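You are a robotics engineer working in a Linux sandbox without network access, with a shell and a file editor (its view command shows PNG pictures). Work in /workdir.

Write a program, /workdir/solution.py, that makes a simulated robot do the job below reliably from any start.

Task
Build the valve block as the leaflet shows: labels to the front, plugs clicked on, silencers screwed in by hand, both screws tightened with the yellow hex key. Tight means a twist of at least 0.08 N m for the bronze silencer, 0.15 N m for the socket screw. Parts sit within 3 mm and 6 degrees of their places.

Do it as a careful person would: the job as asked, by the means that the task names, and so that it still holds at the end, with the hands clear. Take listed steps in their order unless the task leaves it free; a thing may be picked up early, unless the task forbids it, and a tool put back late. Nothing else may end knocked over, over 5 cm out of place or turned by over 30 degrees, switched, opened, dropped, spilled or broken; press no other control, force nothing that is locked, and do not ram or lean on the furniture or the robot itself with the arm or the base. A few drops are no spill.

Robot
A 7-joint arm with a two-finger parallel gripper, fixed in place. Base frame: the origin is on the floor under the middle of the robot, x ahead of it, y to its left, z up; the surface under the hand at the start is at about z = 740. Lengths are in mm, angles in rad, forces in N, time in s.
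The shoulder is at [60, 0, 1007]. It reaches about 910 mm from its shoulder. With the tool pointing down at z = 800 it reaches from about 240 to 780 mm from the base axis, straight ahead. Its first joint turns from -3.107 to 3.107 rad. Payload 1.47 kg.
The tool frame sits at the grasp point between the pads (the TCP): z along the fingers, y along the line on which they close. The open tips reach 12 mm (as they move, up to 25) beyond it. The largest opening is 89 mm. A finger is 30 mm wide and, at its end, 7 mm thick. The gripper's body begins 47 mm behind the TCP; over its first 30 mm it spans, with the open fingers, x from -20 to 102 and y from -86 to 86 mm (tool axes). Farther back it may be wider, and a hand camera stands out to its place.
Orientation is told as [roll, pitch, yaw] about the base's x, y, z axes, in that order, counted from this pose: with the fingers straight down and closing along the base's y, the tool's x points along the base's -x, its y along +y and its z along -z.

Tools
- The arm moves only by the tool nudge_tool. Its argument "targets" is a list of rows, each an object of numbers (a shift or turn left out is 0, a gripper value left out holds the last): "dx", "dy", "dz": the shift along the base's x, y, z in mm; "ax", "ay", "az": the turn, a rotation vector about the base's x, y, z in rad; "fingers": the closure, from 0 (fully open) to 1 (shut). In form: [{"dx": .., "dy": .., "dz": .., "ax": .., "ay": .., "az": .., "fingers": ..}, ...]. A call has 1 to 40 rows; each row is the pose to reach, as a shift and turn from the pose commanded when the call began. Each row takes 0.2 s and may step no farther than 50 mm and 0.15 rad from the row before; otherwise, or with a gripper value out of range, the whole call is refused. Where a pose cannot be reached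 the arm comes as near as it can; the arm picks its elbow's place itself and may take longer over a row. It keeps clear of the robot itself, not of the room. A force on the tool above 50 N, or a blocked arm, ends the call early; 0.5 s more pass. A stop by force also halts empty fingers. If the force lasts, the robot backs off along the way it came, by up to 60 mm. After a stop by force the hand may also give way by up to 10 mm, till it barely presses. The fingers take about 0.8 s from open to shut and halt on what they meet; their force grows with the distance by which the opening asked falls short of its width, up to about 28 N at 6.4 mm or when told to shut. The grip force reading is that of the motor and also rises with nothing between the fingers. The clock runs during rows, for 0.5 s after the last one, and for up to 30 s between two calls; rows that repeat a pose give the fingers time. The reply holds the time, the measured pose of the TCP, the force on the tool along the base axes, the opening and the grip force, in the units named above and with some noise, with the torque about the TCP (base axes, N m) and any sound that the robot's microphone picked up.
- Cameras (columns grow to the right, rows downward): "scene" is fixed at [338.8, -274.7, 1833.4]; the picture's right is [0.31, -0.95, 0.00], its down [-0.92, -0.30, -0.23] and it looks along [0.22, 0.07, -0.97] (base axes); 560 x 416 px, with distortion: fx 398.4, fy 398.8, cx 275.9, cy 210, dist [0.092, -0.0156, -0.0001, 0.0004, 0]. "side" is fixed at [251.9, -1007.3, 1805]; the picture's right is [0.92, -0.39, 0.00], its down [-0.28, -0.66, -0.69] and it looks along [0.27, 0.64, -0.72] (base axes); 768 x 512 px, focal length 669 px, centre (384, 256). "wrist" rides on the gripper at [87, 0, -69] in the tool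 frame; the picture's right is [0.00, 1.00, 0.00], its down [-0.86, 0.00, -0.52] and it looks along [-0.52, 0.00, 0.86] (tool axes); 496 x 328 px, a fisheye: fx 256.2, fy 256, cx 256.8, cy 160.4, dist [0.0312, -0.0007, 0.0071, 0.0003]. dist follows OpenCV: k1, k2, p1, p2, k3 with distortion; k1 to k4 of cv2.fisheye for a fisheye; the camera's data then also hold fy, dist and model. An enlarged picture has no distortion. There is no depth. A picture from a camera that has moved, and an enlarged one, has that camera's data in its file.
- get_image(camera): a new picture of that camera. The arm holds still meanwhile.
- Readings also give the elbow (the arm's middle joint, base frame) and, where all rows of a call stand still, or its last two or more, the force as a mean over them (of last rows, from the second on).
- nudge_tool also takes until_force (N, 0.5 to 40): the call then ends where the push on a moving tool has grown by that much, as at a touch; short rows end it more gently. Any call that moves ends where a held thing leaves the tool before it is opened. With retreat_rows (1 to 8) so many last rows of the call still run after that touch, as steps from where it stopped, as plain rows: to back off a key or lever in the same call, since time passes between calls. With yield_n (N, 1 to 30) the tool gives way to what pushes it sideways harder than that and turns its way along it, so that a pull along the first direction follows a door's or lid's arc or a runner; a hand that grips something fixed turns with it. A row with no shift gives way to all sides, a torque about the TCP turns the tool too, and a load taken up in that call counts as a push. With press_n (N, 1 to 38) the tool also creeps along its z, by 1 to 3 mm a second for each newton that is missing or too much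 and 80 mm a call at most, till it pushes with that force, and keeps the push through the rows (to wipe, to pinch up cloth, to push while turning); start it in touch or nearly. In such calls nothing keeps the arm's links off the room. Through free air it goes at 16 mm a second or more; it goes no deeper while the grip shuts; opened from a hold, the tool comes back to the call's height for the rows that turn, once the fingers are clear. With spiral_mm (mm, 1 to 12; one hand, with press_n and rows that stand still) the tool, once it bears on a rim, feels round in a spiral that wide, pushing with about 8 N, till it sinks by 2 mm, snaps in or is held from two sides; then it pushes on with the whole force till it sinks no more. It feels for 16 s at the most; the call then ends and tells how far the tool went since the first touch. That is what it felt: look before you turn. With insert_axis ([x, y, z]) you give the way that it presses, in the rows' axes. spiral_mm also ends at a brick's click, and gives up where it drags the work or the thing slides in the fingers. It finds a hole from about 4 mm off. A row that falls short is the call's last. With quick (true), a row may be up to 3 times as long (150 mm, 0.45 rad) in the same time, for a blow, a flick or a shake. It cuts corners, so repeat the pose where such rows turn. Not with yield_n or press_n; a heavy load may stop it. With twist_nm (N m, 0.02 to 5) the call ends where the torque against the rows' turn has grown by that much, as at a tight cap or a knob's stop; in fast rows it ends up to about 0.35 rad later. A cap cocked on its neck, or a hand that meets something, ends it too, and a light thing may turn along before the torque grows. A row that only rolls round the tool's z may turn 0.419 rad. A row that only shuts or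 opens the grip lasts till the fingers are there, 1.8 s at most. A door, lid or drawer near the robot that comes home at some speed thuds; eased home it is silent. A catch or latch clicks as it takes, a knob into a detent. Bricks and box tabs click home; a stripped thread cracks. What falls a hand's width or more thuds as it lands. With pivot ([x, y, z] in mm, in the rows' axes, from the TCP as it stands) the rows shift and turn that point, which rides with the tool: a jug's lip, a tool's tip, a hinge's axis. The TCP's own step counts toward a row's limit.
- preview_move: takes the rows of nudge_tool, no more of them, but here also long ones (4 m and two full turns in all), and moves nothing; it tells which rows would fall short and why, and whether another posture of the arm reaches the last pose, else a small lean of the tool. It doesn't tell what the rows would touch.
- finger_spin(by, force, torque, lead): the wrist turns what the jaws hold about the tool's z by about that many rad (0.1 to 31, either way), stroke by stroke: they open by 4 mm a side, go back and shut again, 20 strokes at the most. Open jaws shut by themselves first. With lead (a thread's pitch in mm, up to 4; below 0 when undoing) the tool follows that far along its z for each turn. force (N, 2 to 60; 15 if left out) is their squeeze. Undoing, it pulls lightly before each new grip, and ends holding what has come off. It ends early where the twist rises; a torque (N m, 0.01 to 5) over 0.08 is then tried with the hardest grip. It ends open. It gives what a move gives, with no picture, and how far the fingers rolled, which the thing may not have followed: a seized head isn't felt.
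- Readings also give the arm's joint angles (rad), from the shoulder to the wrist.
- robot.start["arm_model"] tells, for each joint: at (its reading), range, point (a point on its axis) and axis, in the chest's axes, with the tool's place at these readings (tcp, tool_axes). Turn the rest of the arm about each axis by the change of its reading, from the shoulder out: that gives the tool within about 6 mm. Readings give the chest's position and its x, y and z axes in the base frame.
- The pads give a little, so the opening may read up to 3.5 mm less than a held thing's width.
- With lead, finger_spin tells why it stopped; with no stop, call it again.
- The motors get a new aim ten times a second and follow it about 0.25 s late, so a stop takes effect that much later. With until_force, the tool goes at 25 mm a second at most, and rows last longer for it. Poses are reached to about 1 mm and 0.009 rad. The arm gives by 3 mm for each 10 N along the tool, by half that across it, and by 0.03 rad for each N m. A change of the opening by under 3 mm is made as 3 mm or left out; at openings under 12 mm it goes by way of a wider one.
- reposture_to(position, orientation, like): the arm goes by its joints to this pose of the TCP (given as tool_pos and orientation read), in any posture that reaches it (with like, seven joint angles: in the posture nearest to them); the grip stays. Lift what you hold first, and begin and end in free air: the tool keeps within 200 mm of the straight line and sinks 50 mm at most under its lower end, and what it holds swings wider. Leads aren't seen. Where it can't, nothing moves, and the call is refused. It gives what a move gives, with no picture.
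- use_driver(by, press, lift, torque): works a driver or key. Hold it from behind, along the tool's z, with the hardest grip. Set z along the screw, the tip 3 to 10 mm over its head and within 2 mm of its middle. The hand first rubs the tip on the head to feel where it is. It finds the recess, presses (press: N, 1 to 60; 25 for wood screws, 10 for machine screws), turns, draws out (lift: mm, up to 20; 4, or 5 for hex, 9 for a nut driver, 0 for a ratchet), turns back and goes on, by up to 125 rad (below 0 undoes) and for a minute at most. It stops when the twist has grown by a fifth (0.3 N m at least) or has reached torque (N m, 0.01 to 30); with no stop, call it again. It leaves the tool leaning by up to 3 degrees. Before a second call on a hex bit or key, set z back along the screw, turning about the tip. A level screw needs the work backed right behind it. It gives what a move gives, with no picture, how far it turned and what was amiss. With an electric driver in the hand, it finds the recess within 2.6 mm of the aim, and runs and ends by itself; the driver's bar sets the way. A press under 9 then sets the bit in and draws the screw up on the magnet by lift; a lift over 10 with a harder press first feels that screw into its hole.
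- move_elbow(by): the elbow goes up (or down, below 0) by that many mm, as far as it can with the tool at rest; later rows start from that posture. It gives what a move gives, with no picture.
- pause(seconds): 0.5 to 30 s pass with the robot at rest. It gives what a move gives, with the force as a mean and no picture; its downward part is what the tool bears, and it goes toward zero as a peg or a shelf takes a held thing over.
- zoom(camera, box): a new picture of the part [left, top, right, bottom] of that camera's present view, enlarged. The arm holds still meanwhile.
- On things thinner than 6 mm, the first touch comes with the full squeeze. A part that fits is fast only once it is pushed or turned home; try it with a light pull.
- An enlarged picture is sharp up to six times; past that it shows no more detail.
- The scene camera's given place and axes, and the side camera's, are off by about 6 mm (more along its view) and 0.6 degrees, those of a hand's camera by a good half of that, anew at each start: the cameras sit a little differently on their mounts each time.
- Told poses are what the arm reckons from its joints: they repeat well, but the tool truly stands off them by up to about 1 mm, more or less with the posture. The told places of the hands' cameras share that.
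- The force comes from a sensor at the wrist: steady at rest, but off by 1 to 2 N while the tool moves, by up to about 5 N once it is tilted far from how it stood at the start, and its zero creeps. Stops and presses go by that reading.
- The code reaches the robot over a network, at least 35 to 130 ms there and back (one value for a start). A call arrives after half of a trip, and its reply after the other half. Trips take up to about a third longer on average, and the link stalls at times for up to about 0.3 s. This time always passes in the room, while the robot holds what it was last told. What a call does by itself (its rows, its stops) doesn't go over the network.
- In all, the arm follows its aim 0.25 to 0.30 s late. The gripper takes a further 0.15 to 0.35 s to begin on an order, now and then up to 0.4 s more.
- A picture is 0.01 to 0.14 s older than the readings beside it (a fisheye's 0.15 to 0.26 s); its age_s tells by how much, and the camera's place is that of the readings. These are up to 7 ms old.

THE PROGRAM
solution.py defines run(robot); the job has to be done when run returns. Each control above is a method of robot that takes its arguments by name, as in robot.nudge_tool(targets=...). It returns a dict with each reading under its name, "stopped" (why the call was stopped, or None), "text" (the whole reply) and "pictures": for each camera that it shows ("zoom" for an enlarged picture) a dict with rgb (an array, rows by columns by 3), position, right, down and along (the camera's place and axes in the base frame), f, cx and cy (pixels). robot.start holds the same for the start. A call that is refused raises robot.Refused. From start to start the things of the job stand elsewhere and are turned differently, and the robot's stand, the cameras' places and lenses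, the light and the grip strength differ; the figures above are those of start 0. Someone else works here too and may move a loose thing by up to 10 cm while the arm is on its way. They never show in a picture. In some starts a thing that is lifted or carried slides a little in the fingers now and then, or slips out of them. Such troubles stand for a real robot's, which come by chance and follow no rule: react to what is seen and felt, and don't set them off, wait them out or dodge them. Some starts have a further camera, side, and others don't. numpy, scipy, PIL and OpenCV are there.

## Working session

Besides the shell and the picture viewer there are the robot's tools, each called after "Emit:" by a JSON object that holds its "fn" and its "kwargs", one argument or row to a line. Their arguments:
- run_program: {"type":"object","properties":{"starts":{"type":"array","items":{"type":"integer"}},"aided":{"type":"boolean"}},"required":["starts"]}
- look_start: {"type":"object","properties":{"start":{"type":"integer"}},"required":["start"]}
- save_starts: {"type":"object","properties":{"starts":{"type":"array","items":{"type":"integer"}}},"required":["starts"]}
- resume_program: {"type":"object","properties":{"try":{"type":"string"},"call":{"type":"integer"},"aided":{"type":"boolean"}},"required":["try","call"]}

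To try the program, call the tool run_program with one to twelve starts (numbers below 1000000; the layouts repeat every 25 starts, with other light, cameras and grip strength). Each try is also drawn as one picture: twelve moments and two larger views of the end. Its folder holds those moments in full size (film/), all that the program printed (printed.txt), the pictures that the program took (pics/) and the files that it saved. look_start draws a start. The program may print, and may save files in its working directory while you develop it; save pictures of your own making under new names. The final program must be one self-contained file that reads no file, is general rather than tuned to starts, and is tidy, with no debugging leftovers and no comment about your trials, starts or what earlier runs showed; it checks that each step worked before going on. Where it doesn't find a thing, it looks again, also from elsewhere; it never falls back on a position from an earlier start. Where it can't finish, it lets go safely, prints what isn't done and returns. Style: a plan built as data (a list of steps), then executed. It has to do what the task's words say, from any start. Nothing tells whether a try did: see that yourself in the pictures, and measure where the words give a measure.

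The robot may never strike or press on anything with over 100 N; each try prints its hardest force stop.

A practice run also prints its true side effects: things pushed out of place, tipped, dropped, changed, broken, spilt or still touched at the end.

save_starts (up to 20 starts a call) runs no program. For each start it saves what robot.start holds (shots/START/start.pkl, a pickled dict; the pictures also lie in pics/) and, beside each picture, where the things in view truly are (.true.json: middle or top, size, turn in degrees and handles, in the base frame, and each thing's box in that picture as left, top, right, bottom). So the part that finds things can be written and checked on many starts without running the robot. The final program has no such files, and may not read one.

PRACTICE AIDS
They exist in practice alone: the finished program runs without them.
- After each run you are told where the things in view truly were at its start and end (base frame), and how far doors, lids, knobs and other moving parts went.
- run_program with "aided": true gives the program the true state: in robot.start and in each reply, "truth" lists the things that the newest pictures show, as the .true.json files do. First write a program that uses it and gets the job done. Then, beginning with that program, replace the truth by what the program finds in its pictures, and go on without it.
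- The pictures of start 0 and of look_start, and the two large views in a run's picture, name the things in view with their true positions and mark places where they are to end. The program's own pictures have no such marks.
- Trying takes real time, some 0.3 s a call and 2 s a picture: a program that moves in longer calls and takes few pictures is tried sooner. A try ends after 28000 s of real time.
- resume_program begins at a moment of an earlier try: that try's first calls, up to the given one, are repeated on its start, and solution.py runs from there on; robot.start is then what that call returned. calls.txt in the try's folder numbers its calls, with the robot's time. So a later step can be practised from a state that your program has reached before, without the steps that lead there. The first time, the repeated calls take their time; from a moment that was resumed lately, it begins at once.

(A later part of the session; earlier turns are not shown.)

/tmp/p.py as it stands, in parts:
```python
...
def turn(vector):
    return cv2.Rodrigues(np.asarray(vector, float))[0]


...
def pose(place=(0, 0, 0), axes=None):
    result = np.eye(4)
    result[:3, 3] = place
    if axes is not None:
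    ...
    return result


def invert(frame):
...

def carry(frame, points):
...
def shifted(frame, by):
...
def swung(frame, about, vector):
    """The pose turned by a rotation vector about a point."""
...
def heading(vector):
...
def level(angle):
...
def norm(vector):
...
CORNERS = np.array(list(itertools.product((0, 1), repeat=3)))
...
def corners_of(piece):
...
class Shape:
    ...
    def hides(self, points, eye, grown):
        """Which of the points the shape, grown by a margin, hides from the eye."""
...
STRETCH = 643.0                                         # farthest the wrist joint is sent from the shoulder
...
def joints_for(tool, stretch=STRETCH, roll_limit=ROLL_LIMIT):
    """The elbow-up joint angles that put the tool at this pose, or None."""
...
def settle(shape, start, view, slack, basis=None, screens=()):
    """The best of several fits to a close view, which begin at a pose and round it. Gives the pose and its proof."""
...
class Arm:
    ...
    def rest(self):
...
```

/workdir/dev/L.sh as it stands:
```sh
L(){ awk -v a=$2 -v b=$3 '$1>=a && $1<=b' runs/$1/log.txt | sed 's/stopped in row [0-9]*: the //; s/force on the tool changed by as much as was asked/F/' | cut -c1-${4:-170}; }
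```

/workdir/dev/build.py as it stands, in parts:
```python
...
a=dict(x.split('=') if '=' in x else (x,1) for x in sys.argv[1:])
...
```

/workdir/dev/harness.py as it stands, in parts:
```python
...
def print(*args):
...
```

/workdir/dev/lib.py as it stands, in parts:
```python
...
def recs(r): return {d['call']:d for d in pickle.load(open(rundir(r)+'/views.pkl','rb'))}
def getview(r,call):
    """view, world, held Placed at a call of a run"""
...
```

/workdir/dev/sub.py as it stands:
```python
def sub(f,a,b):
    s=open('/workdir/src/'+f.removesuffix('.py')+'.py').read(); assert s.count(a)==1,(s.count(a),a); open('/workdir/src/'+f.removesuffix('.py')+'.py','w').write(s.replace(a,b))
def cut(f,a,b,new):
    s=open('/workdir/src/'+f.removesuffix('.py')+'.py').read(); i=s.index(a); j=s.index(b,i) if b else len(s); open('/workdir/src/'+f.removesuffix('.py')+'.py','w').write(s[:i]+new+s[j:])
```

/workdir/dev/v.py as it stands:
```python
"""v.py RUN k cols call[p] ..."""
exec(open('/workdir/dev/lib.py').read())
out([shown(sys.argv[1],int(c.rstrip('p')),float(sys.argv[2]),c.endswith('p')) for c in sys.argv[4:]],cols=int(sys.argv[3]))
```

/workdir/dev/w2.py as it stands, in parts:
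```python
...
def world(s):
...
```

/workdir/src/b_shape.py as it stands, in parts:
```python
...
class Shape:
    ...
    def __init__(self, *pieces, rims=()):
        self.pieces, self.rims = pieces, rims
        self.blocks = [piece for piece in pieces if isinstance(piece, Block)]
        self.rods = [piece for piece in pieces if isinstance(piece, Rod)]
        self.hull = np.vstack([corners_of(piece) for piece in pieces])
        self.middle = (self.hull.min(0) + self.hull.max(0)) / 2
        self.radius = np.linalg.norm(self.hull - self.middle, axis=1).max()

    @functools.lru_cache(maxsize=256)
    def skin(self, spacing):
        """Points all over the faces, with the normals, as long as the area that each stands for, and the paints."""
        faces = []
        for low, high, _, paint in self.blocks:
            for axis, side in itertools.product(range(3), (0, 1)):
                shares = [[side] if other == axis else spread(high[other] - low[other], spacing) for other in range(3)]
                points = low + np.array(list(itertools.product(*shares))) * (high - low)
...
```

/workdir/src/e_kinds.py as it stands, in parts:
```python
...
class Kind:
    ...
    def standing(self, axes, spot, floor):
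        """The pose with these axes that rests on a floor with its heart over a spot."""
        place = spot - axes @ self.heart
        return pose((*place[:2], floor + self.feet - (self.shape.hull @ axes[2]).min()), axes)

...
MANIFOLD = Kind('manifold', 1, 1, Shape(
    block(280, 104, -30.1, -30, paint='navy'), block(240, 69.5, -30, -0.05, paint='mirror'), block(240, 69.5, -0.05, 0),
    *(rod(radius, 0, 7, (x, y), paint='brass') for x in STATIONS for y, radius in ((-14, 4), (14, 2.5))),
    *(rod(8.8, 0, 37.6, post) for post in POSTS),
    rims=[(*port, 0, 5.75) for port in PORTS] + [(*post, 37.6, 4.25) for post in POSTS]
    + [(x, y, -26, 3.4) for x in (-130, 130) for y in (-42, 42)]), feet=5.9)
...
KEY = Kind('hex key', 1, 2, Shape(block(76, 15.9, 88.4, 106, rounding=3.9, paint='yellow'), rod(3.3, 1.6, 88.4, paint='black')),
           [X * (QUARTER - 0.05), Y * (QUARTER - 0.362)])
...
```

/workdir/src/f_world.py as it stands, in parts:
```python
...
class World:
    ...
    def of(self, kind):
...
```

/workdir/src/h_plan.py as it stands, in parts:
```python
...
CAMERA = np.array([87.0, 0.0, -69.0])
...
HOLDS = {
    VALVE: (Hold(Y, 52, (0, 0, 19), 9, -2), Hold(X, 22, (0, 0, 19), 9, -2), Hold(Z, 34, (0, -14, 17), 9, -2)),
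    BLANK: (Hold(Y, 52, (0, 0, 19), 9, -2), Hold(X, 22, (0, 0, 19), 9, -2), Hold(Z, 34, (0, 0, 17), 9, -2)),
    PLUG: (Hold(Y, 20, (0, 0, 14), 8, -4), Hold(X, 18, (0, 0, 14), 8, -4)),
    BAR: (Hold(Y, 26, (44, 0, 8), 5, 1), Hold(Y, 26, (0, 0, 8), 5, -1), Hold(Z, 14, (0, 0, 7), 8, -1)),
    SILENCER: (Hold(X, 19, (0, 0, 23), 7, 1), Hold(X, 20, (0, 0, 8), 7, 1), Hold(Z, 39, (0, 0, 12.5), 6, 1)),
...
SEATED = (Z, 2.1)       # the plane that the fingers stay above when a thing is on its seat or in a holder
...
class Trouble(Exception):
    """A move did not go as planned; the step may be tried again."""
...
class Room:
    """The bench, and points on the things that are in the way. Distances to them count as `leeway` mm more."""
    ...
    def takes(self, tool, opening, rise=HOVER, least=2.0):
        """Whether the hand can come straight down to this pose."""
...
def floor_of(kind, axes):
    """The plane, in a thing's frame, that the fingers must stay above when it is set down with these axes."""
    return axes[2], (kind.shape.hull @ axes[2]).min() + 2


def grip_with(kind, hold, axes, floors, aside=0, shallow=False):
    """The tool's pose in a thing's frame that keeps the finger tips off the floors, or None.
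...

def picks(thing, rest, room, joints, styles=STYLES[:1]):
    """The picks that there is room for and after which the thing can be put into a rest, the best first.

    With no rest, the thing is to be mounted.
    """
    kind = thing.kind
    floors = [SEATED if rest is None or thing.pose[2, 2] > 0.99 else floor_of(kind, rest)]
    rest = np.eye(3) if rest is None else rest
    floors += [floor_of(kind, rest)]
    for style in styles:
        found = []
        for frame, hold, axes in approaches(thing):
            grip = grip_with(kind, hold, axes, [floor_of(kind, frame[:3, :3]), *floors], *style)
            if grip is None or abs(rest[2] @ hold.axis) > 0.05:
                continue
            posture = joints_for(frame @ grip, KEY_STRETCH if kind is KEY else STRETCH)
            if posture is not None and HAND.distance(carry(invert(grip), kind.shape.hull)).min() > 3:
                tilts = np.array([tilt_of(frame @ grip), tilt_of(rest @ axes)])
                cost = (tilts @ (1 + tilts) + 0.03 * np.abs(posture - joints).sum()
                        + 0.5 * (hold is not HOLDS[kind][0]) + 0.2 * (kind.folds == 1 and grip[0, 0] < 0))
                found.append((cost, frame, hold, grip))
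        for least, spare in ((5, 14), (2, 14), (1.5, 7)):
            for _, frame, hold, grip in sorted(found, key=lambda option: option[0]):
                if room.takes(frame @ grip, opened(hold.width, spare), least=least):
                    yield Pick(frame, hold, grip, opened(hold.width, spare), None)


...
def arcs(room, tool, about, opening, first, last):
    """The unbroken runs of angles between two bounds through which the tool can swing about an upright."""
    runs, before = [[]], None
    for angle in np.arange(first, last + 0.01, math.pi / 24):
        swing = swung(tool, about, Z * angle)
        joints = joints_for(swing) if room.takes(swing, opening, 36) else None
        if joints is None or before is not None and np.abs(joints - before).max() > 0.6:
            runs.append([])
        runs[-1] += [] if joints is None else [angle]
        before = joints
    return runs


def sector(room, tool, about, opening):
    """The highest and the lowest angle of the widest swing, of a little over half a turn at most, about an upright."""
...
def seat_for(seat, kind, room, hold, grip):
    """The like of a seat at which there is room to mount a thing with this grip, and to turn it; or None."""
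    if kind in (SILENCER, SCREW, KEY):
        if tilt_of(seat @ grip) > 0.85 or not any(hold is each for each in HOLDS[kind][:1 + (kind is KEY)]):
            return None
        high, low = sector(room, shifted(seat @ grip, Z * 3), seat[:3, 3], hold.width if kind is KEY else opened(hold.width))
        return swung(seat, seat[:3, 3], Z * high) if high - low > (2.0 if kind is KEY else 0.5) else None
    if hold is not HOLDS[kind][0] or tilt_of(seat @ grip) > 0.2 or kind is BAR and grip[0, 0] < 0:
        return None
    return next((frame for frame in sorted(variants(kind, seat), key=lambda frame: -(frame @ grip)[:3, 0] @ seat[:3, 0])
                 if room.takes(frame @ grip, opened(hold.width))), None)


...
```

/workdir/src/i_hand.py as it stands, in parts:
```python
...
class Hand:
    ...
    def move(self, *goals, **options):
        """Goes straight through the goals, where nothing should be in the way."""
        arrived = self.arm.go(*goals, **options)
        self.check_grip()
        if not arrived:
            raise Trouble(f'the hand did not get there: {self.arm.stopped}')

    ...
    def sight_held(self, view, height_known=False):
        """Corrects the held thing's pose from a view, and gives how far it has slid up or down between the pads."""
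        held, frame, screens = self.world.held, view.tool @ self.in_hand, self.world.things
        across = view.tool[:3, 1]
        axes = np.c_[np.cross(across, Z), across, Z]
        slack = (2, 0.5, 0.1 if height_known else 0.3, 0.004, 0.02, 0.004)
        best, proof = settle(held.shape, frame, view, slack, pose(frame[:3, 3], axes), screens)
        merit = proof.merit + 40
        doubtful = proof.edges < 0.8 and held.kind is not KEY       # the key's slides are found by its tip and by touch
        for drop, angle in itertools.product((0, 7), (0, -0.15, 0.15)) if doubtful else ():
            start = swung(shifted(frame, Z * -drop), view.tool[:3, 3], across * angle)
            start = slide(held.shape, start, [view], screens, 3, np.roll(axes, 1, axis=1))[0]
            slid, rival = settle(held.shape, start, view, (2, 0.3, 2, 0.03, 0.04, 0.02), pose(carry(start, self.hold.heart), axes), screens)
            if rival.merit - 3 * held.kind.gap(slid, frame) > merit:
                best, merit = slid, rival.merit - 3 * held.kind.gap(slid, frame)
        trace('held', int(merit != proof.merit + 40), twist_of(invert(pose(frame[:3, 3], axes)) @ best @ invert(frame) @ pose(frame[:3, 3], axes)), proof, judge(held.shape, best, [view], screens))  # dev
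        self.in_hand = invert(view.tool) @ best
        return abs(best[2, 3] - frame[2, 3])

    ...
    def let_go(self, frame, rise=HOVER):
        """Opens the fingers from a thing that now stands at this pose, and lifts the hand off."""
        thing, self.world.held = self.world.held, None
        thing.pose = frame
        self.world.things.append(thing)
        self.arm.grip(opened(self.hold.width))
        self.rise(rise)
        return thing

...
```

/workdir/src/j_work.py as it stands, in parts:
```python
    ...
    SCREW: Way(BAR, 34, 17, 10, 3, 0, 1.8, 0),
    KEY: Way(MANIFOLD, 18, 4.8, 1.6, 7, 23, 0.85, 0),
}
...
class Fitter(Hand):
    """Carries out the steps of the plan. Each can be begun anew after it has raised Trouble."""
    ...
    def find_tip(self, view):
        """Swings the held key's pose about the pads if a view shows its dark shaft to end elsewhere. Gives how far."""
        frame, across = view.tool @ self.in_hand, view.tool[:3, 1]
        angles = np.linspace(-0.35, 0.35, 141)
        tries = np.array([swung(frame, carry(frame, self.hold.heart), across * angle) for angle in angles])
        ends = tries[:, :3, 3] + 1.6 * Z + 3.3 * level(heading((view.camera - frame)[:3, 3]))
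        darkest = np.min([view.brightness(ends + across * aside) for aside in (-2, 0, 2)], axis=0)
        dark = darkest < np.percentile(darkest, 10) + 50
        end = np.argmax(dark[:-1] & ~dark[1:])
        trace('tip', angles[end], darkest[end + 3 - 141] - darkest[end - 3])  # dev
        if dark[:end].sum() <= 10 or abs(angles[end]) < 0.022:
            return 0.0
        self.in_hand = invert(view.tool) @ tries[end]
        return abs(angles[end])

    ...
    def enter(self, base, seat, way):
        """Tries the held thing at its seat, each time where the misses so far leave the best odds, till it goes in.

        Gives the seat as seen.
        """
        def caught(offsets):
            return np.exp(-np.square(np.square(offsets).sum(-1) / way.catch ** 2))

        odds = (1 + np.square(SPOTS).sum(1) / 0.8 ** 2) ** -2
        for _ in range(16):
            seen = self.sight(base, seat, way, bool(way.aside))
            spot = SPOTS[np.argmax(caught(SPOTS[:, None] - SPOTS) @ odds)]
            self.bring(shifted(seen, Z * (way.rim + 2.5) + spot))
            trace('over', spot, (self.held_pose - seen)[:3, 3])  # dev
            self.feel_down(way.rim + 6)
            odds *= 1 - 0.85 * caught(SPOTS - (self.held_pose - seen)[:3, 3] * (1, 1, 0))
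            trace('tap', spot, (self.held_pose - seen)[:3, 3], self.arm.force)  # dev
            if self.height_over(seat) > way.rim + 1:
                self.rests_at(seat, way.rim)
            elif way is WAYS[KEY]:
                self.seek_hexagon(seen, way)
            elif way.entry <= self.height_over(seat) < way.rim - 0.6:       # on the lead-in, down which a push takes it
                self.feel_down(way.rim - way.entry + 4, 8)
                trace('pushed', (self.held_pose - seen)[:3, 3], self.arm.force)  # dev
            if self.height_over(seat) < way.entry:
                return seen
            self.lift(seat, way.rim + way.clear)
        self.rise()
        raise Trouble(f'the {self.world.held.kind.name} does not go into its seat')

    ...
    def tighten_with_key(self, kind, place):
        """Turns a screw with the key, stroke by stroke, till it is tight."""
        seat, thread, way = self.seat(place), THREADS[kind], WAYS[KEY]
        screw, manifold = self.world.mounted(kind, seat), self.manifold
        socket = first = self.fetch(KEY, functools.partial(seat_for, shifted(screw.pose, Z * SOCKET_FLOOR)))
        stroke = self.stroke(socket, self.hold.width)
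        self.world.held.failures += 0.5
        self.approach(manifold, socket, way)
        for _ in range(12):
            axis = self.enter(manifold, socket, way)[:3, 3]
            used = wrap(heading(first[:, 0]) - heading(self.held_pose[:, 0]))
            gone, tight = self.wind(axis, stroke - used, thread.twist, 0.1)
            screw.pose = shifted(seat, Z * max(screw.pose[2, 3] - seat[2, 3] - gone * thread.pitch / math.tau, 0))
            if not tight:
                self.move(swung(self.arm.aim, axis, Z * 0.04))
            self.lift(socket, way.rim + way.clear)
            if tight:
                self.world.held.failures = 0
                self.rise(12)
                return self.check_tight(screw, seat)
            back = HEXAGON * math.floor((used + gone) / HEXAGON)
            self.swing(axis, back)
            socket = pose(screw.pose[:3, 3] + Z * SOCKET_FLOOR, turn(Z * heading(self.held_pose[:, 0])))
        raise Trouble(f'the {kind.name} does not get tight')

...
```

```bash
cd /workdir; . dev/L.sh; L 031_start175 515 600 170 | grep -v " over \| base " | cut -c1-150 | head -70; echo ...; L 031_start175 745 898 170 | grep -v " over \| base " | cut -c1-150
```

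```text
 518  970.9 measured screw [ 0.92 -0.06 -0.  ] [-0.02  0.14  1.29][-0.    -0.001 -0.004] P(a182 s1.00 p0.80 e0.97 m82)
 518  970.9 ==== step 20 tighten the left screw with the key cpu 93
 521  975.8 examined hex key <[ 711.  -444.7  747.7] yaw 2.09 zz 1.00> P(a1556 s1.00 p0.93 e0.84 m257) [(0, 0), (78, 5)]
 521  975.8 pick hex key <[ 711.2 -445.1  747.5] yaw 2.09 zz 1.00> 16 <[  8.    0.  110.8] yaw 0.00 zz -0.87> None
 524  980.4 before closing P(a1228 s1.00 p0.84 e0.94 m286) 2.527
 527  984.9 REFUSED reposture_to it found no way there; nothing moved
 532  992.5 tip 0.025 105.307
 532  992.5 held 0 [-0.6   0.2  -0.75][-0.001  0.104  0.   ] P(a421 s0.36 p0.73 e0.74 m99) P(a421 s0.36 p0.73 e0.74 m99)
 533  993.8 >> out of reach, approached as far as the arm can: row 1 (row 1: the arm is stretched; short by 7.0 mm and 0.07 rad)
 533  993.8 !! tighten the left screw with the key: the hand did not get there: None
 534  995.2 REFUSED reposture_to it found no way there; nothing moved
 539 1002.8 tip -0.005 127.671
 539 1002.8 held 0 [ 0.7   0.12 -0.67][ 0.001  0.049 -0.   ] P(a474 s0.43 p0.68 e0.66 m74) P(a474 s0.43 p0.68 e0.66 m74)
 542 1007.9 rim -1.555 F
 545 1009.9 tip 0.010 85.749
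 545 1009.9 held 0 [-2.23 -0.05 -0.09][ 0.002  0.049 -0.   ] P(a487 s0.47 p0.70 e0.60 m55) P(a487 s0.47 p0.70 e0.60 m55)
 548 1015.8 tap [0. 0. 0.] [ 0.15 -0.37 33.05] [0.1 1.2 0.3]
 549 1018.1 pushed [ 0.35 -0.37 32.05] [0.3 1.  0.7]
 552 1020.1 tip -0.010 94.633
 552 1020.1 held 0 [-0.06  0.01 -0.06][ 0.001  0.024 -0.   ] P(a493 s0.46 p0.69 e0.61 m57) P(a493 s0.46 p0.69 e0.61 m57)
 555 1025.8 tap [0.  0.3 0. ] [-0.13 -1.2  34.12] [0.1 1.4 0.2]
 556 1028.2 pushed [-0.21 -0.85 33.39] [0.6 0.8 1. ]
 559 1030.2 tip -0.010 117.769
 559 1030.2 held 0 [ 0.05  0.12 -0.07][ 0.     0.019 -0.   ] P(a498 s0.47 p0.71 e0.65 m73) P(a498 s0.47 p0.71 e0.65 m73)
 562 1035.7 tap [0.  0.6 0. ] [-0.35 -0.67 34.59] [-0.1  1.   0.3]
 563 1038.0 pushed [-0.15 -0.78 33.8 ] [0.  1.1 1. ]
 566 1040.2 tip -0.005 116.318
 566 1040.2 held 0 [ 0.1   0.08 -0.07][ 0.    0.01 -0.  ] P(a500 s0.47 p0.72 e0.66 m78) P(a500 s0.47 p0.72 e0.66 m78)
 569 1045.8 tap [0.  0.9 0. ] [ 1.29 -0.69 35.18] [0.8 0.7 0.4]
 570 1048.2 pushed [ 1.14 -0.65 34.22] [0.5 0.6 1. ]
 573 1050.3 tip 0.000 117.883
 573 1050.3 held 0 [ 0.13  0.14 -0.07][-0.     0.004  0.   ] P(a501 s0.47 p0.72 e0.74 m106) P(a501 s0.47 p0.72 e0.74 m106)
 575 1054.7 tap [0.  0.9 0. ] [ 0.44 -0.66 35.42] [1.1 0.3 1. ]
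 576 1057.1 pushed [ 0.56 -0.33 34.46] [0.6 0.5 1.2]
 579 1059.2 tip 0.000 113.288
 579 1059.2 held 0 [ 0.22  0.13 -0.07][-0.001  0.     0.   ] P(a501 s0.47 p0.71 e0.72 m98) P(a501 s0.47 p0.71 e0.72 m98)
 582 1064.3 tap [-0.3  0.9  0. ] [ 0.28  0.27 36.08] [ 0.8  0.3 -0.2]
 583 1066.7 pushed [ 1.31 -0.28 34.63] [0.6 0.6 1.1]
 586 1068.8 tip -0.005 114.775
 586 1068.8 held 0 [ 0.17  0.11 -0.06][-0.001 -0.005  0.   ] P(a500 s0.47 p0.71 e0.65 m74) P(a500 s0.47 p0.71 e0.65 m74)
 589 1074.2 tap [-0.9  0.9  0. ] [ 0.04 -1.01 34.86] [0.8 0.2 1.4]
 590 1076.7 pushed [ 0.36 -0.95 34.07] [0.5 1.  1.3]
 593 1078.7 tip -0.005 120.199
 593 1078.7 held 0 [ 0.14  0.1  -0.06][-0.001  0.     0.   ] P(a500 s0.47 p0.71 e0.68 m84) P(a500 s0.47 p0.71 e0.68 m84)
 596 1084.2 tap [-0.6  1.2  0. ] [ 0.39 -0.21 34.98] [0.7 0.6 0.8]
 597 1086.5 pushed [ 0.99 -0.11 33.88] [0.8 0.6 1.7]
 600 1088.6 tip -0.005 116.020
 600 1088.6 held 0 [ 0.21 -0.04 -0.06][-0.001 -0.003  0.   ] P(a499 s0.47 p0.71 e0.69 m88) P(a499 s0.47 p0.71 e0.69 m88)
...
 749 1306.0 examined hex key <[ 709.4 -444.5  748. ] yaw -1.05 zz 1.00> P(a1950 s1.00 p1.00 e0.99 m365) [(0, 0)]
 749 1306.0 pick hex key <[ 709.3 -444.4  747.9] yaw 2.10 zz 1.00> 16 <[  8.    0.  110.8] yaw 3.14 zz -0.87> None
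 752 1310.4 before closing P(a2305 s1.00 p1.00 e0.93 m362) 0.419
 759 1320.7 tip -0.180 9.772
 759 1320.7 held 0 [-11.44   0.13  -0.21][-0.001  0.125 -0.001] P(a2222 s0.95 p1.00 e0.91 m309) P(a2222 s0.95 p1.00 e0.91 m309)
 760 1322.0 !! tighten the right screw with the key: the hex key has slid in the fingers
 764 1328.4 tip -0.125 17.181
 764 1328.4 held 0 [-7.63 -0.11 -0.29][ 0.     0.081 -0.   ] P(a2106 s0.89 p1.00 e0.90 m289) P(a2106 s0.89 p1.00 e0.90 m289)
 765 1329.6 !! tighten the right screw with the key: the hex key has slid in the fingers
 768 1331.8 tip -0.085 15.903
 768 1331.8 held 0 [-8.02 -0.05 -0.34][ 0.     0.083 -0.001] P(a2240 s0.95 p1.00 e0.49 m222) P(a2240 s0.95 p1.00 e0.49 m222)
 769 1333.1 !! tighten the right screw with the key: the hex key has slid in the fingers
 772 1335.3 tip -0.085 18.044
 772 1335.3 held 0 [-8.58 -0.01 -0.35][ 0.     0.089 -0.001] P(a2239 s0.95 p1.00 e0.47 m217) P(a2239 s0.95 p1.00 e0.47 m217)
 773 1336.5 !! tighten the right screw with the key: the hex key has slid in the fingers
 776 1338.7 tip -0.090 17.939
 776 1338.7 held 0 [-7.02  0.02 -0.34][-0.     0.072 -0.001] P(a2244 s0.95 p1.00 e0.49 m223) P(a2244 s0.95 p1.00 e0.49 m223)
 777 1340.0 !! tighten the right screw with the key: the hex key has slid in the fingers
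 780 1342.2 tip -0.070 16.150
 780 1342.2 held 0 [-7.96  0.07 -0.37][-0.     0.082 -0.001] P(a2240 s0.95 p1.00 e0.45 m211) P(a2240 s0.95 p1.00 e0.45 m211)
 784 1348.1 rim 1.401 F
 787 1350.1 tip -0.085 18.900
 787 1350.1 held 0 [-7.95  0.14 -0.03][-0.001  0.081 -0.   ] P(a2231 s0.95 p1.00 e0.55 m237) P(a2231 s0.95 p1.00 e0.55 m237)
 788 1351.4 !! tighten the right screw with the key: the hex key has slid in the fingers
 792 1355.9 held 0 [ 3.18  0.03 -0.35][ 0.    -0.012 -0.   ] P(a2335 s1.00 p1.00 e0.76 m313) P(a2335 s1.00 p1.00 e0.76 m313)
 844 1426.1 !! tighten the right screw with the key: no hex key is to be seen
 855 1440.6 noticed hex key <[ 461.5 -231.7  744.2] yaw -1.58 zz 0.35> P(a1618 s1.00 p0.95 e0.88 m404)
 858 1443.6 examined hex key <[ 460.9 -232.3  743.9] yaw -1.58 zz 0.36> P(a2205 s1.00 p1.00 e0.73 m287) [(0, 0)]
 858 1443.6 pick hex key <[ 461.6 -230.   743.7] yaw 1.55 zz 0.36> 16 <[  8.    0.  110.8] yaw 3.14 zz -0.87> None
 861 1448.6 before closing P(a2325 s1.00 p1.00 e0.86 m358) 3.948
 863 1451.3 !! tighten the right screw with the key: the fingers did not find the hex key as it was seen
 865 1453.2 examined hex key <[ 461.9 -231.8  744. ] yaw -1.59 zz 0.36> P(a2212 s1.00 p1.00 e0.84 m320) [(10, 1)]
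 865 1453.2 pick hex key <[ 462.3 -229.7  743.8] yaw 1.55 zz 0.36> 16 <[  8.    0.  110.8] yaw 3.14 zz -0.87> None
 868 1458.3 before closing P(a2329 s1.00 p1.00 e0.90 m370) 3.678
 870 1460.9 !! tighten the right screw with the key: the fingers did not find the hex key as it was seen
 872 1462.6 examined hex key <[ 461.4 -232.2  744. ] yaw -1.58 zz 0.35> P(a2212 s1.00 p1.00 e0.80 m310) [(16, 3)]
 872 1462.6 pick hex key <[ 460.9 -232.   743.7] yaw 1.56 zz 0.36> 16 <[  8.    0.  110.8] yaw 3.14 zz -0.87> None
 875 1467.6 before closing P(a2302 s1.00 p1.00 e0.96 m390) 0.938
 882 1477.8 tip -0.160 5.256
 882 1477.8 held 0 [-6.52  0.44 -0.34][-0.003  0.069 -0.001] P(a2232 s0.95 p1.00 e0.61 m255) P(a2232 s0.95 p1.00 e0.61 m255)
 883 1479.6 !! tighten the right screw with the key: the hex key has slid in the fingers
 887 1485.9 tip -0.115 17.193
 887 1485.9 held 0 [-11.38   0.02  -0.21][-0.     0.125 -0.   ] P(a2231 s0.95 p1.00 e0.93 m312) P(a2231 s0.95 p1.00 e0.93 m312)
 895 1500.8 !! Not done from step 21 tighten the right screw with the key
```

```bash
cd /workdir; python3 dev/v.py 031_start175 0.9 4 524 532 539 552 752 759 772 787; . dev/L.sh;  L 031_start175 640 748 170 | grep -v " over \| base " | cut -c1-150 | tail -50
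```

```text
 642 1146.2 tip 0.000 122.163
 642 1146.2 held 0 [ 0.12 -0.15 -0.06][ 0.003  0.006 -0.   ] P(a498 s0.47 p0.72 e0.65 m76) P(a498 s0.47 p0.72 e0.65 m76)
 645 1151.5 tap [-2.1 -1.5  0. ] [-1.07 -2.13 35.64] [1.4 0.6 0.1]
 646 1153.9 pushed [-0.43 -2.79 34.12] [0.8 1.  1. ]
 649 1156.0 tip -0.005 117.167
 649 1156.0 held 0 [ 0.15  0.1  -0.05][ 0.002 -0.001 -0.   ] P(a498 s0.47 p0.72 e0.70 m92) P(a498 s0.47 p0.72 e0.70 m92)
 652 1160.4 tap [-2.4  0.9  0. ] [-1.34  0.53 43.22] [-0.1  1.6  1. ]
 653 1162.7 pushed [-1.17  0.53 43.3 ] [-0.2  1.5  0.4]
 655 1164.9 !! tighten the left screw with the key: the hex key does not go into its seat
 658 1168.6 held 0 [1.26 0.01 0.09][-0.    -0.076 -0.001] P(a1055 s1.00 p0.77 e0.57 m101) P(a1055 s1.00 p0.77 e0.57 m101)
 664 1178.2 examined hex key <[ 500.1 -223.6  744.1] yaw -1.96 zz 0.36> P(a1344 s1.00 p0.96 e0.75 m277) []
 664 1178.2 pick hex key <[ 500.  -223.5  744.1] yaw 1.18 zz 0.36> 16 <[  8.    0.  110.8] yaw 0.00 zz -0.87> None
 667 1183.1 before closing P(a1426 s1.00 p0.97 e0.87 m370) 0.948
 674 1193.9 tip -0.005 111.925
 674 1193.9 held 0 [ 0.56  0.34 -0.65][ 0.     0.026 -0.   ] P(a762 s0.56 p0.88 e0.58 m87) P(a762 s0.56 p0.88 e0.58 m87)
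 678 1200.1 rim -0.368 F
 681 1202.2 tip 0.000 107.179
 681 1202.2 held 0 [-0.22 -0.04 -0.03][ 0.    -0.007  0.   ] P(a761 s0.55 p0.87 e0.62 m96) P(a761 s0.55 p0.87 e0.62 m96)
 684 1206.5 tap [0. 0. 0.] [ 0.26 -0.18  3.82] [-0.1  0.7  1.6]
 687 1213.8 wind 1.724 0.090 [-1.3 -0.7  0.5] None
 692 1219.5 tip 0.000 113.275
 692 1219.5 held 0 [-0.65  0.39 -0.07][ 0.002  0.006 -0.001] P(a692 s0.50 p0.86 e0.47 m39) P(a692 s0.50 p0.86 e0.47 m39)
 695 1224.3 tap [0. 0. 0.] [ 0.44 -0.25 -0.03] [-1.1  0.7  2. ]
 696 1229.5 wind 2.132 0.101 [-0.6  0.3 -0.3] None
 701 1235.1 tip -0.005 114.951
 701 1235.1 held 0 [-0.4   0.33 -0.07][ 0.002  0.014 -0.002] P(a696 s0.52 p0.85 e0.50 m49) P(a696 s0.52 p0.85 e0.50 m49)
 704 1239.9 tap [0. 0. 0.] [ 0.6  -0.16  0.22] [-0.4  0.9  1.8]
 705 1243.5 wind 1.277 -0.042 [-1.1 -0.2  1.8] torque grew by the amount asked
 706 1244.5 wind 1.357 0.050 [-0.8  0.1  1. ] None
 707 1245.5 wind 1.437 0.043 [-1.3  0.5  1.2] None
 708 1246.5 wind 1.517 0.015 [-2.5  0.5  1.2] None
 709 1248.1 wind 1.804 -0.013 [-1.6  0.4  0.5] torque grew by the amount asked
 710 1249.1 wind 1.884 0.081 [-0.2  0.5 -1.3] None
 711 1250.1 wind 1.964 0.164 [-0.3  0.2 -2.1] None
 712 1251.1 wind 2.044 0.216 [-0.1  0.1 -2.6] None
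 713 1252.2 wind 2.124 0.205 [ 0.2  0.2 -2.2] None
 718 1256.9 tip 0.000 104.575
 718 1256.9 held 0 [-0.61  0.29 -0.05][ 0.    -0.012  0.001] P(a764 s0.56 p0.87 e0.52 m65) P(a764 s0.56 p0.87 e0.52 m65)
 721 1261.7 tap [0. 0. 0.] [-0.07 -0.56  3.03] [-2.1 -0.1  0.1]
 724 1265.5 wind 0.058 0.021 [-1.4  0.1  1.1] torque grew by the amount asked
 725 1266.5 wind 0.138 0.303 [0.9 1.1 0.6] None
 729 1269.6 measured screw [-1.05  0.18  0.01] [ 0.15  0.14 -0.24][-0.     0.     0.003] P(a177 s1.00 p0.66 e0.96 m75)
 729 1269.6 ==== step 21 tighten the right screw with the key cpu 103
 729 1269.6 REFUSED reposture_to it found no way there; nothing moved
 734 1278.5 tip 0.000 123.306
 734 1278.5 held 0 [ 0.28 -0.01 -0.55][ 0.   -0.01  0.  ] P(a759 s0.54 p0.90 e0.69 m127) P(a759 s0.54 p0.90 e0.69 m127)
 737 1283.4 rim -0.028 F
 740 1285.5 tip -0.005 97.437
 740 1285.5 held 0 [ 0.03  0.14 -0.06][-0.    -0.    -0.002] P(a913 s0.65 p0.92 e0.59 m109) P(a913 s0.65 p0.92 e0.59 m109)
 744 1297.7 tap [0. 0. 0.] [-0.2  -0.15 -0.2 ] [-0.8  0.9  0.9]
```

View /workdir/view/a.png

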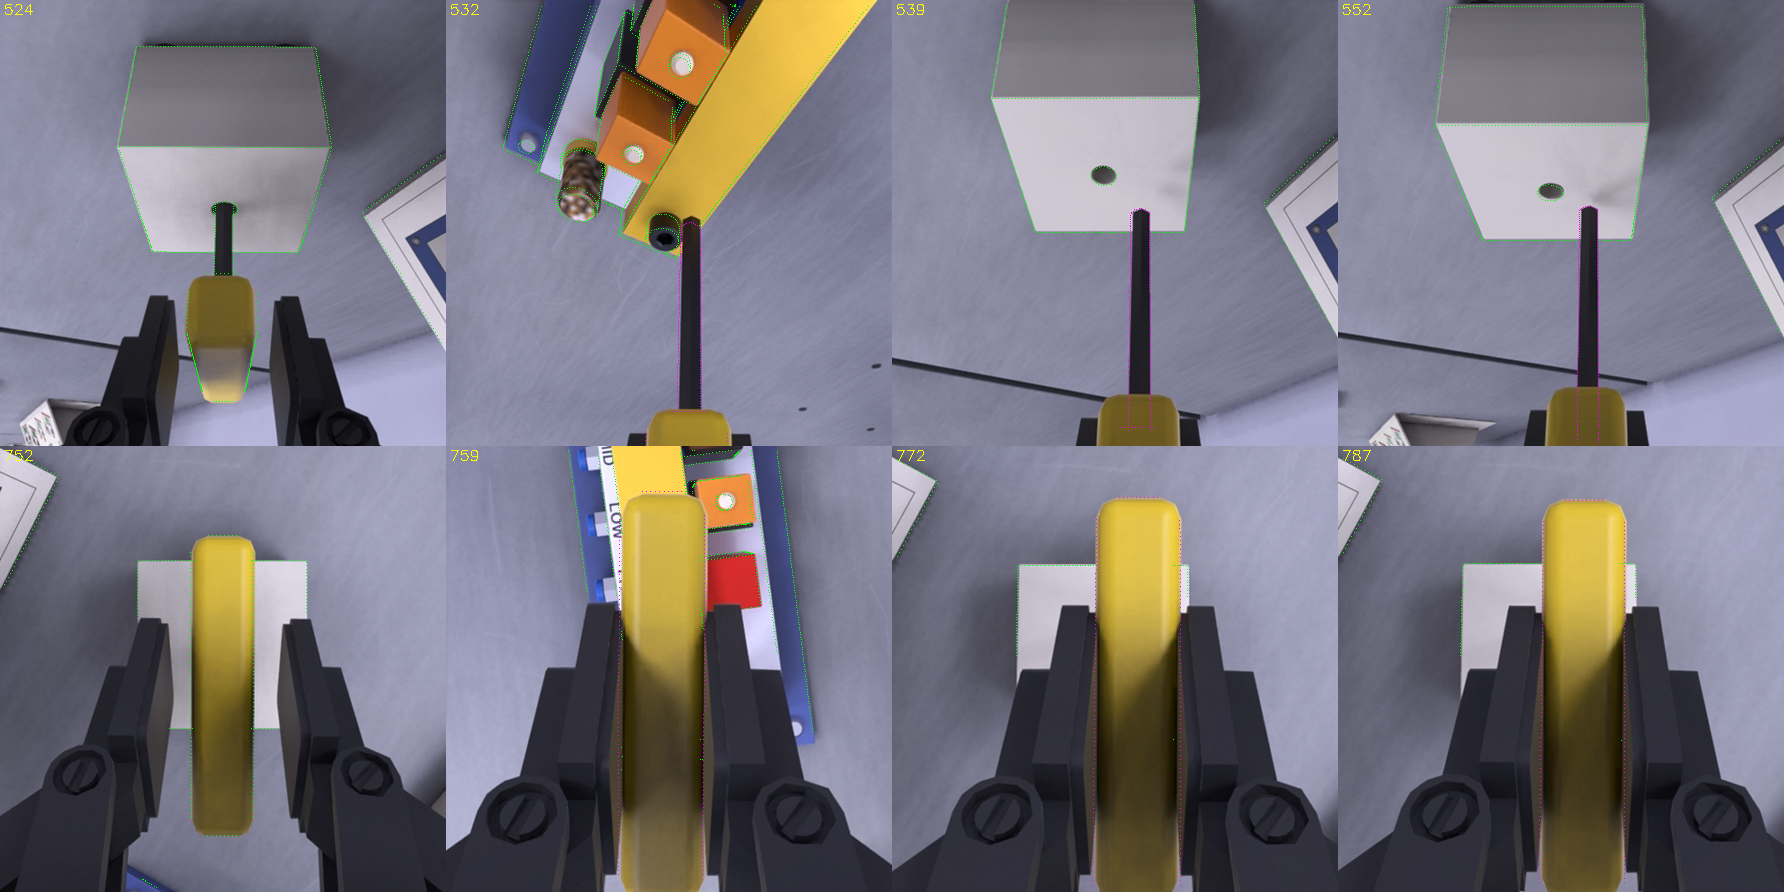

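```bash
cd /workdir; cat > /tmp/d9.py <<'E'
exec(open('/workdir/dev/lib.py').read())
v,W,held=getview('031_start175',734)
M=W.of(MANIFOLD)[0].pose; room=Room(W.things)
for hi in (1,0):
  hold=HOLDS[KEY][hi]
  for deg in range(-45,46,10):
    along=turn(hold.axis*math.radians(deg))@-Z; axes=np.c_[np.cross(hold.axis,along),hold.axis,along]
    grip=grip_with(KEY,hold,axes,[SEATED]); cam=carry(grip,CAMERA)
    vis=[int(not KEY.shape.hides(np.array([[0,0,z]],float)+4*level(heading(cam)),cam,0)[0]) for z in (1,15,30,45)]
    line=[]
    for x in (-78,78):
        seat=M@pose((x,-12,52.2)); h,l=sector(room,shifted(seat@grip,Z*3),seat[:3,3],hold.width); line.append(round(h-l,2))
    print(hold.width,deg,np.round(cam),vis,line)
E
python3 /tmp/d9.py; . dev/L.sh;  L 031_start175 726 736 170 | cut -c1-150; sed -n 729,736p runs/031_start175/calls.txt
```

```text
16 -45 [-122.    0.   96.] [1, 1, 1, 1] [np.float64(1.57), np.float64(1.31)]
16 -35 [-120.    0.  117.] [1, 1, 1, 1] [np.float64(1.83), np.float64(1.57)]
16 -25 [-115.    0.  137.] [1, 1, 1, 1] [np.float64(2.36), np.float64(1.83)]
16 -15 [-106.    0.  157.] [1, 1, 1, 1] [np.float64(3.67), np.float64(2.09)]
16 -5 [-94.   0. 174.] [1, 1, 1, 0] [np.float64(3.8), np.float64(3.67)]
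16 5 [-79.   0. 189.] [1, 0, 0, 0] [np.float64(3.8), np.float64(3.8)]
16 15 [-62.   0. 202.] [0, 0, 0, 0] [np.float64(3.8), np.float64(3.67)]
16 25 [-43.   0. 211.] [0, 0, 0, 0] [np.float64(3.67), np.float64(3.67)]
16 35 [-23.   0. 217.] [0, 0, 0, 0] [np.float64(1.83), np.float64(1.57)]
16 45 [ -1.   0. 219.] [0, 0, 0, 0] [np.float64(1.57), np.float64(1.31)]
76 -45 [  0. 116.  90.] [1, 1, 1, 1] [np.float64(1.57), np.float64(1.31)]
76 -35 [  0. 115. 110.] [1, 1, 1, 1] [np.float64(1.83), np.float64(1.44)]
76 -25 [  0. 111. 130.] [1, 1, 1, 1] [np.float64(2.49), np.float64(1.83)]
76 -15 [  0. 104. 149.] [1, 1, 1, 1] [np.float64(3.67), np.float64(2.23)]
76 -5 [  0.  93. 166.] [1, 1, 1, 1] [np.float64(3.8), np.float64(3.8)]
76 5 [  0.  80. 181.] [1, 1, 1, 1] [np.float64(3.8), np.float64(3.67)]
76 15 [  0.  64. 194.] [1, 1, 1, 1] [np.float64(3.8), np.float64(3.67)]
76 25 [  0.  46. 203.] [1, 1, 1, 1] [np.float64(3.67), np.float64(3.8)]
76 35 [  0.  27. 210.] [1, 1, 1, 1] [np.float64(1.83), np.float64(1.44)]
76 45 [  0.   7. 213.] [0, 0, 0, 0] [np.float64(1.57), np.float64(1.31)]
 729 1269.6 measured screw [-1.05  0.18  0.01] [ 0.15  0.14 -0.24][-0.     0.     0.003] P(a177 s1.00 p0.66 e0.96 m75)
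 729 1269.6 ==== step 21 tighten the right screw with the key cpu 103
 729 1269.6 REFUSED reposture_to it found no way there; nothing moved
 734 1278.5 base key holder [-0.37  1.54 -0.01] P(a5364 s1.00 p1.00 e0.99 m967)
 734 1278.5 tip 0.000 123.306
 734 1278.5 held 0 [ 0.28 -0.01 -0.55][ 0.   -0.01  0.  ] P(a759 s0.54 p0.90 e0.69 m127) P(a759 s0.54 p0.90 e0.69 m127)
729 1269.7 s zoom
730 1273.2 s reposture_to
731 1276.3 s reposture_to
732 1277.5 s nudge_tool
733 1278.5 s nudge_tool
734 1278.5 s zoom
735 1279.7 s nudge_tool
736 1281.3 s nudge_tool
```

```bash
cd /workdir; cat > /tmp/e4.py <<'E'
exec(open('/workdir/dev/sub.py').read())
sub('b_shape',"""        self.radius = np.linalg.norm(self.hull - self.middle, axis=1).max()
""","""        self.radius = np.linalg.norm(self.hull - self.middle, axis=1).max()
        self.balls = np.vstack([np.c_[low + rounding + CORNERS * (high - low - 2 * rounding), [rounding] * 8]
                                for low, high, rounding, _ in self.blocks]
                               + [np.c_[corners_of(piece), np.zeros(24)] for piece in self.rods])

    def lowest(self, up):
        \"\"\"The height of the shape's lowest point over its origin, with this direction upward.\"\"\"
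        return (self.balls @ np.r_[up, -1]).min()
""")
sub('e_kinds',"floor + self.feet - (self.shape.hull @ axes[2]).min())","floor + self.feet - self.shape.lowest(axes[2]))")
sub('h_plan',"return axes[2], (kind.shape.hull @ axes[2]).min() + 2","return axes[2], kind.shape.lowest(axes[2]) + 2")
sub('h_plan',"""def picks(thing, rest""","""def hides_tip(grip):
    \"\"\"Whether the key's handle comes between the camera and the key's tip in this grip.\"\"\"
    camera = carry(grip, CAMERA)
    return KEY.shape.hides(np.array([15 * Z + 8 * level(heading(camera))]), camera, 3)[0]


def picks(thing, rest""")
sub('h_plan',"            if grip is None or abs(rest[2] @ hold.axis) > 0.05:\n","            if grip is None or abs(rest[2] @ hold.axis) > 0.05 or kind is KEY and hides_tip(grip):\n")
sub('h_plan',"""                cost = (tilts @ (1 + tilts) + 0.03 * np.abs(posture - joints).sum()
                        + 0.5 * (hold is not HOLDS[kind][0]) + 0.2 * (kind.folds == 1 and grip[0, 0] < 0))
""","""                awkward = grip[2, 0] < -0.1 if kind is KEY else kind.folds == 1 and grip[0, 0] < 0
                cost = (tilts @ (1 + tilts) + 0.03 * np.abs(posture - joints).sum()
                        + 0.5 * (hold is not HOLDS[kind][0]) + 0.2 * awkward)
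""")
sub('h_plan',"(2.0 if kind is KEY else 0.5)","(1.3 if kind is KEY else 0.5)")
cut('i_hand',"        slack = (2, 0.5, 0.1 if height_known else 0.3","            start = swung(shifted(frame, Z * -drop)",'''        slack, about = (2, 0.5, 0.1 if height_known else 0.3, 0.004, 0.02, 0.004), frame[:3, 3]
        if held.kind is KEY:        # little of it shows but its shaft: it is taken only to swing about the pads
            slack, about = (0.02, 0.5, 0.02, 0.004, 0.02, 0.004), carry(frame, self.hold.heart)
        best, proof = settle(held.shape, frame, view, slack, pose(about, axes), screens)
        merit, doubtful = proof.merit + 40, proof.edges < 0.8 and held.kind is not KEY
        for drop, angle in itertools.product((0, 7), (0, -0.15, 0.15)) if doubtful else ():
''')
sub('i_hand',"        thing.pose = frame\n        self.world.things.append(thing)","        thing.pose, thing.failures = frame, min(thing.failures, 1)\n        self.world.things.append(thing)")
sub('i_hand',"""            raise Trouble(f'the hand did not get there: {self.arm.stopped}')""","""            raise Trouble(f'the hand did not get there: {self.arm.stopped or "it is out of reach"}')""")
sub('j_work',"1.6, 7, 23, 0.85, 0)","1.6, 7, 30, 0.85, 0)")
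sub('j_work',"""        if dark[:end].sum() <= 10 or abs(angles[end]) < 0.022:
""","""        if dark[:end].sum() <= 10 or np.ptp(darkest[end - 3:end + 4]) < 30 or abs(angles[end]) < 0.022:
""")
sub('j_work',"        for _ in range(12):\n            axis = self.enter","        for _ in range(16):\n            axis = self.enter")
E
python3 /tmp/e4.py; python3 dev/build.py; cat > /tmp/d10.py <<'E'
exec(open('/workdir/dev/lib.py').read())
def trace(*a):
    if a[0] in('tip','held'): print(a[0],np.round(a[1],3) if a[0]=='tip' else np.round(a[2],3),end=' ')
for r,cs in (('031_start175',(532,674,681,692,701,718,734,740)),('029_start125',(611,)),('029_start128',(595,604,658,662,724,774,789)),('030_start108',(678,685))):
  for c in cs:
    v,W,held=getview(r,c); f=Fitter.__new__(Fitter); f.world=W; W.held=held; f.in_hand=invert(v.tool)@held.pose
    f.hold=min(HOLDS[KEY],key=lambda h:abs(h.width-recs(r)[c]['opening'])); print(r[-3:],c,f.hold.width,end=' ')
    f.find_tip(v); f.sight_held(v); print('total',np.round((v.tool@f.in_hand-held.pose)[:3,3],2))
E
python3 /tmp/d10.py; python3 dev/w2.py 0 1 2 3 4 5 6 7 8 9 10 11 | sed 's/.*scr//'
```

```text
2093 lines
175 532 16 tip 0.025 held [-0.639  0.212  0.018  0.     0.007  0.   ] total [ 1.34 -2.76  0.05]
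175 674 16 tip -0.005 held [ 0.159  0.379  0.001  0.002 -0.002 -0.001] total [-0.41 -0.05  0.  ]
175 681 16 tip 0.0 held [-0.283 -0.054 -0.002  0.001  0.003 -0.   ] total [ 0.19 -0.22 -0.  ]
175 692 16 tip 0.0 held [-0.703  0.463 -0.001  0.003  0.007 -0.001] total [-0.02 -0.84 -0.  ]
175 701 16 tip -0.005 held [-0.468  0.389 -0.001  0.003  0.005 -0.   ] total [-0.08 -0.6  -0.  ]
175 718 16 tip 0.0 held [-0.866  0.459  0.002  0.001  0.009 -0.001] total [-0.8  -0.57  0.  ]
175 734 16 tip 0.0 held [-0.336  0.07  -0.005 -0.001  0.003  0.002] total [-0.11  0.33 -0.  ]
175 740 16 tip -0.005 held [-0.024  0.2   -0.007 -0.001  0.    -0.001] total [ 0.16  0.12 -0.01]
125 611 16 tip 0.02 held [-2.15   0.154  0.026  0.     0.022 -0.001] total [ 1.41 -1.63  0.03]
128 595 76 tip -0.015 held [ 0.852  0.114  0.006 -0.002 -0.009 -0.001] total [-0.07 -0.86  0.01]
128 604 76 tip -0.01 held [ 0.182  0.009 -0.001 -0.003 -0.002 -0.004] total [-0.17 -0.05 -0.  ]
128 658 76 tip 0.01 held [-1.628 -0.095  0.012  0.005  0.017  0.002] total [0.67 1.49 0.01]
128 662 76 tip 0.02 held [-2.329  0.067  0.025  0.002  0.024  0.002] total [0.07 2.33 0.03]
128 724 7 tip 0.06 held [-0.669 -0.23   0.048  0.     0.011 -0.   ] total [-4.14  1.06  0.16]
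128 774 76 tip 0.055 held [ 0.532 -0.09  -0.025  0.001 -0.006  0.   ] total [-4.6   1.37  0.12]
128 789 76 tip -0.02 held [ 1.833 -0.034  0.021  0.001 -0.019  0.   ] total [ 1.74 -0.59  0.02]
108 678 76 tip 0.0 held [-0.414  0.09   0.003 -0.002  0.004  0.002] total [ 0.4  -0.14  0.  ]
108 685 76 tip -0.005 held [-0.096 -0.181 -0.001  0.001  0.001  0.004] total [ 0.12  0.17 -0.  ]
:w13 t0.09 +0 1s | hex:w16 t0.44 +0 1s | hex:w16 t0.44 +12 0s
:w13 t0.00 +0 1s | hex:w76 t0.00 +34 1s | hex:w76 t0.00 +0 1s
:w13 t0.00 +0 1s | hex:w76 t0.00 +34 1s | hex:w76 t0.00 +0 0s
:w13 t0.00 +0 1s | hex:w76 t0.35 +56 1s | hex:w76 t0.35 +0 0s
:w13 t0.00 +13 1s | hex:w76 t0.09 +34 1s | hex:w76 t0.09 +0 0s
:w13 t0.00 +0 1s | hex:w76 t0.26 +56 1s | hex:w76 t0.26 +0 0s
:w13 t0.00 +0 1s | hex:w76 t0.00 +34 0s | hex:w76 t0.00 +0 0s
:w13 t0.00 +0 1s | hex:w76 t0.00 +56 1s | hex:w76 t0.00 +0 0s
:w13 t0.00 +0 1s | hex:w76 t0.18 +34 1s | hex:w76 t0.18 +0 0s
:w13 t0.00 +0 1s | hex:w76 t0.09 +34 1s | hex:w76 t0.09 +0 0s
:w13 t0.00 +0 1s | hex:w76 t0.09 +34 1s | hex:w76 t0.09 +0 0s
:w13 t0.00 +13 1s | hex:w76 t0.35 +56 1s | hex:w76 t0.35 +0 0s
```

```bash
cd /workdir; cat > /tmp/e5.py <<'E'
exec(open('/workdir/dev/sub.py').read())
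sub('h_plan',"        joints = joints_for(swing) if room.takes(swing, opening, 36) else None","        joints = joints_for(swing, STRETCH - 15) if room.takes(swing, opening, 36) else None")
E
python3 /tmp/e5.py; sed -i 's/range(-45,46,10)/range(-45,-19,5)/' /tmp/d9.py; python3 /tmp/d9.py; python3 dev/w2.py 0 3 11 | cut -c1-420
```

```text
16 -45 [-122.    0.   96.] [1, 1, 1, 1] [np.float64(1.57), np.float64(1.31)]
16 -40 [-121.    0.  106.] [1, 1, 1, 1] [np.float64(1.57), np.float64(1.31)]
16 -35 [-120.    0.  117.] [1, 1, 1, 1] [np.float64(1.7), np.float64(1.44)]
16 -30 [-118.    0.  127.] [1, 1, 1, 1] [np.float64(2.09), np.float64(1.7)]
16 -25 [-115.    0.  137.] [1, 1, 1, 1] [np.float64(2.23), np.float64(1.83)]
16 -20 [-111.    0.  147.] [1, 1, 1, 1] [np.float64(3.8), np.float64(1.83)]
76 -45 [  0. 116.  90.] [1, 1, 1, 1] [np.float64(1.57), np.float64(1.31)]
76 -40 [  0. 116. 100.] [1, 1, 1, 1] [np.float64(1.57), np.float64(1.31)]
76 -35 [  0. 115. 110.] [1, 1, 1, 1] [np.float64(1.83), np.float64(1.44)]
76 -30 [  0. 114. 120.] [1, 1, 1, 1] [np.float64(2.09), np.float64(1.7)]
76 -25 [  0. 111. 130.] [1, 1, 1, 1] [np.float64(2.36), np.float64(1.83)]
76 -20 [  0. 108. 139.] [1, 1, 1, 1] [np.float64(3.8), np.float64(1.83)]
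0 sil:w19 t0.00 +25 1s | sil:w19 t0.00 +0 1s | val:w52 t0.09 +44 0s | val:w52 t0.00 +44 0s | val:w52 t0.09 +44 0s | bla:w52 t0.00 +44 0s | plu:w20 t0.00 +0 3s | plu:w20 t0.00 R 2s | plu:w20 t0.35 R 0s | cla:w26 t0.00 +66 0s | scr:w13 t0.00 +56 2s | scr:w13 t0.09 +0 1s | hex:w16 t0.44 +0 1s | hex:w16 t0.44 +0 0s
3 sil:w19 t0.00 +24 1s | sil:w19 t0.00 +0 1s | val:w52 t0.00 +44 1s | val:w52 t0.00 +44 1s | val:w52 t0.00 +44 0s | bla:w52 t0.00 +44 0s | plu:w18 t0.00 R 3s | plu:w20 t0.44 R 1s | plu:w20 t0.61 R 1s | cla:w26 t0.00 +66 0s | scr:w13 t0.09 +57 2s | scr:w13 t0.00 +0 1s | hex:w76 t0.35 +56 1s | hex:w76 t0.35 +0 0s
11 sil:w19 t0.00 +24 1s | sil:w19 t0.00 +0 1s | val:w52 t0.00 +44 1s | val:w52 t0.00 +44 1s | val:w22 t0.35 R 0s | bla:w52 t0.00 +44 0s | plu:w20 t0.00 +0 1s | plu:w20 t0.61 R 1s | plu:w20 t0.96 R 1s | cla:w26 t0.00 +66 0s | scr:w13 t0.00 +57 2s | scr:w13 t0.00 +13 1s | hex:w76 t0.35 +56 1s | hex:w76 t0.35 +0 0s
```

```bash
cd /workdir; python3 dev/build.py
```

```text
2093 lines
```

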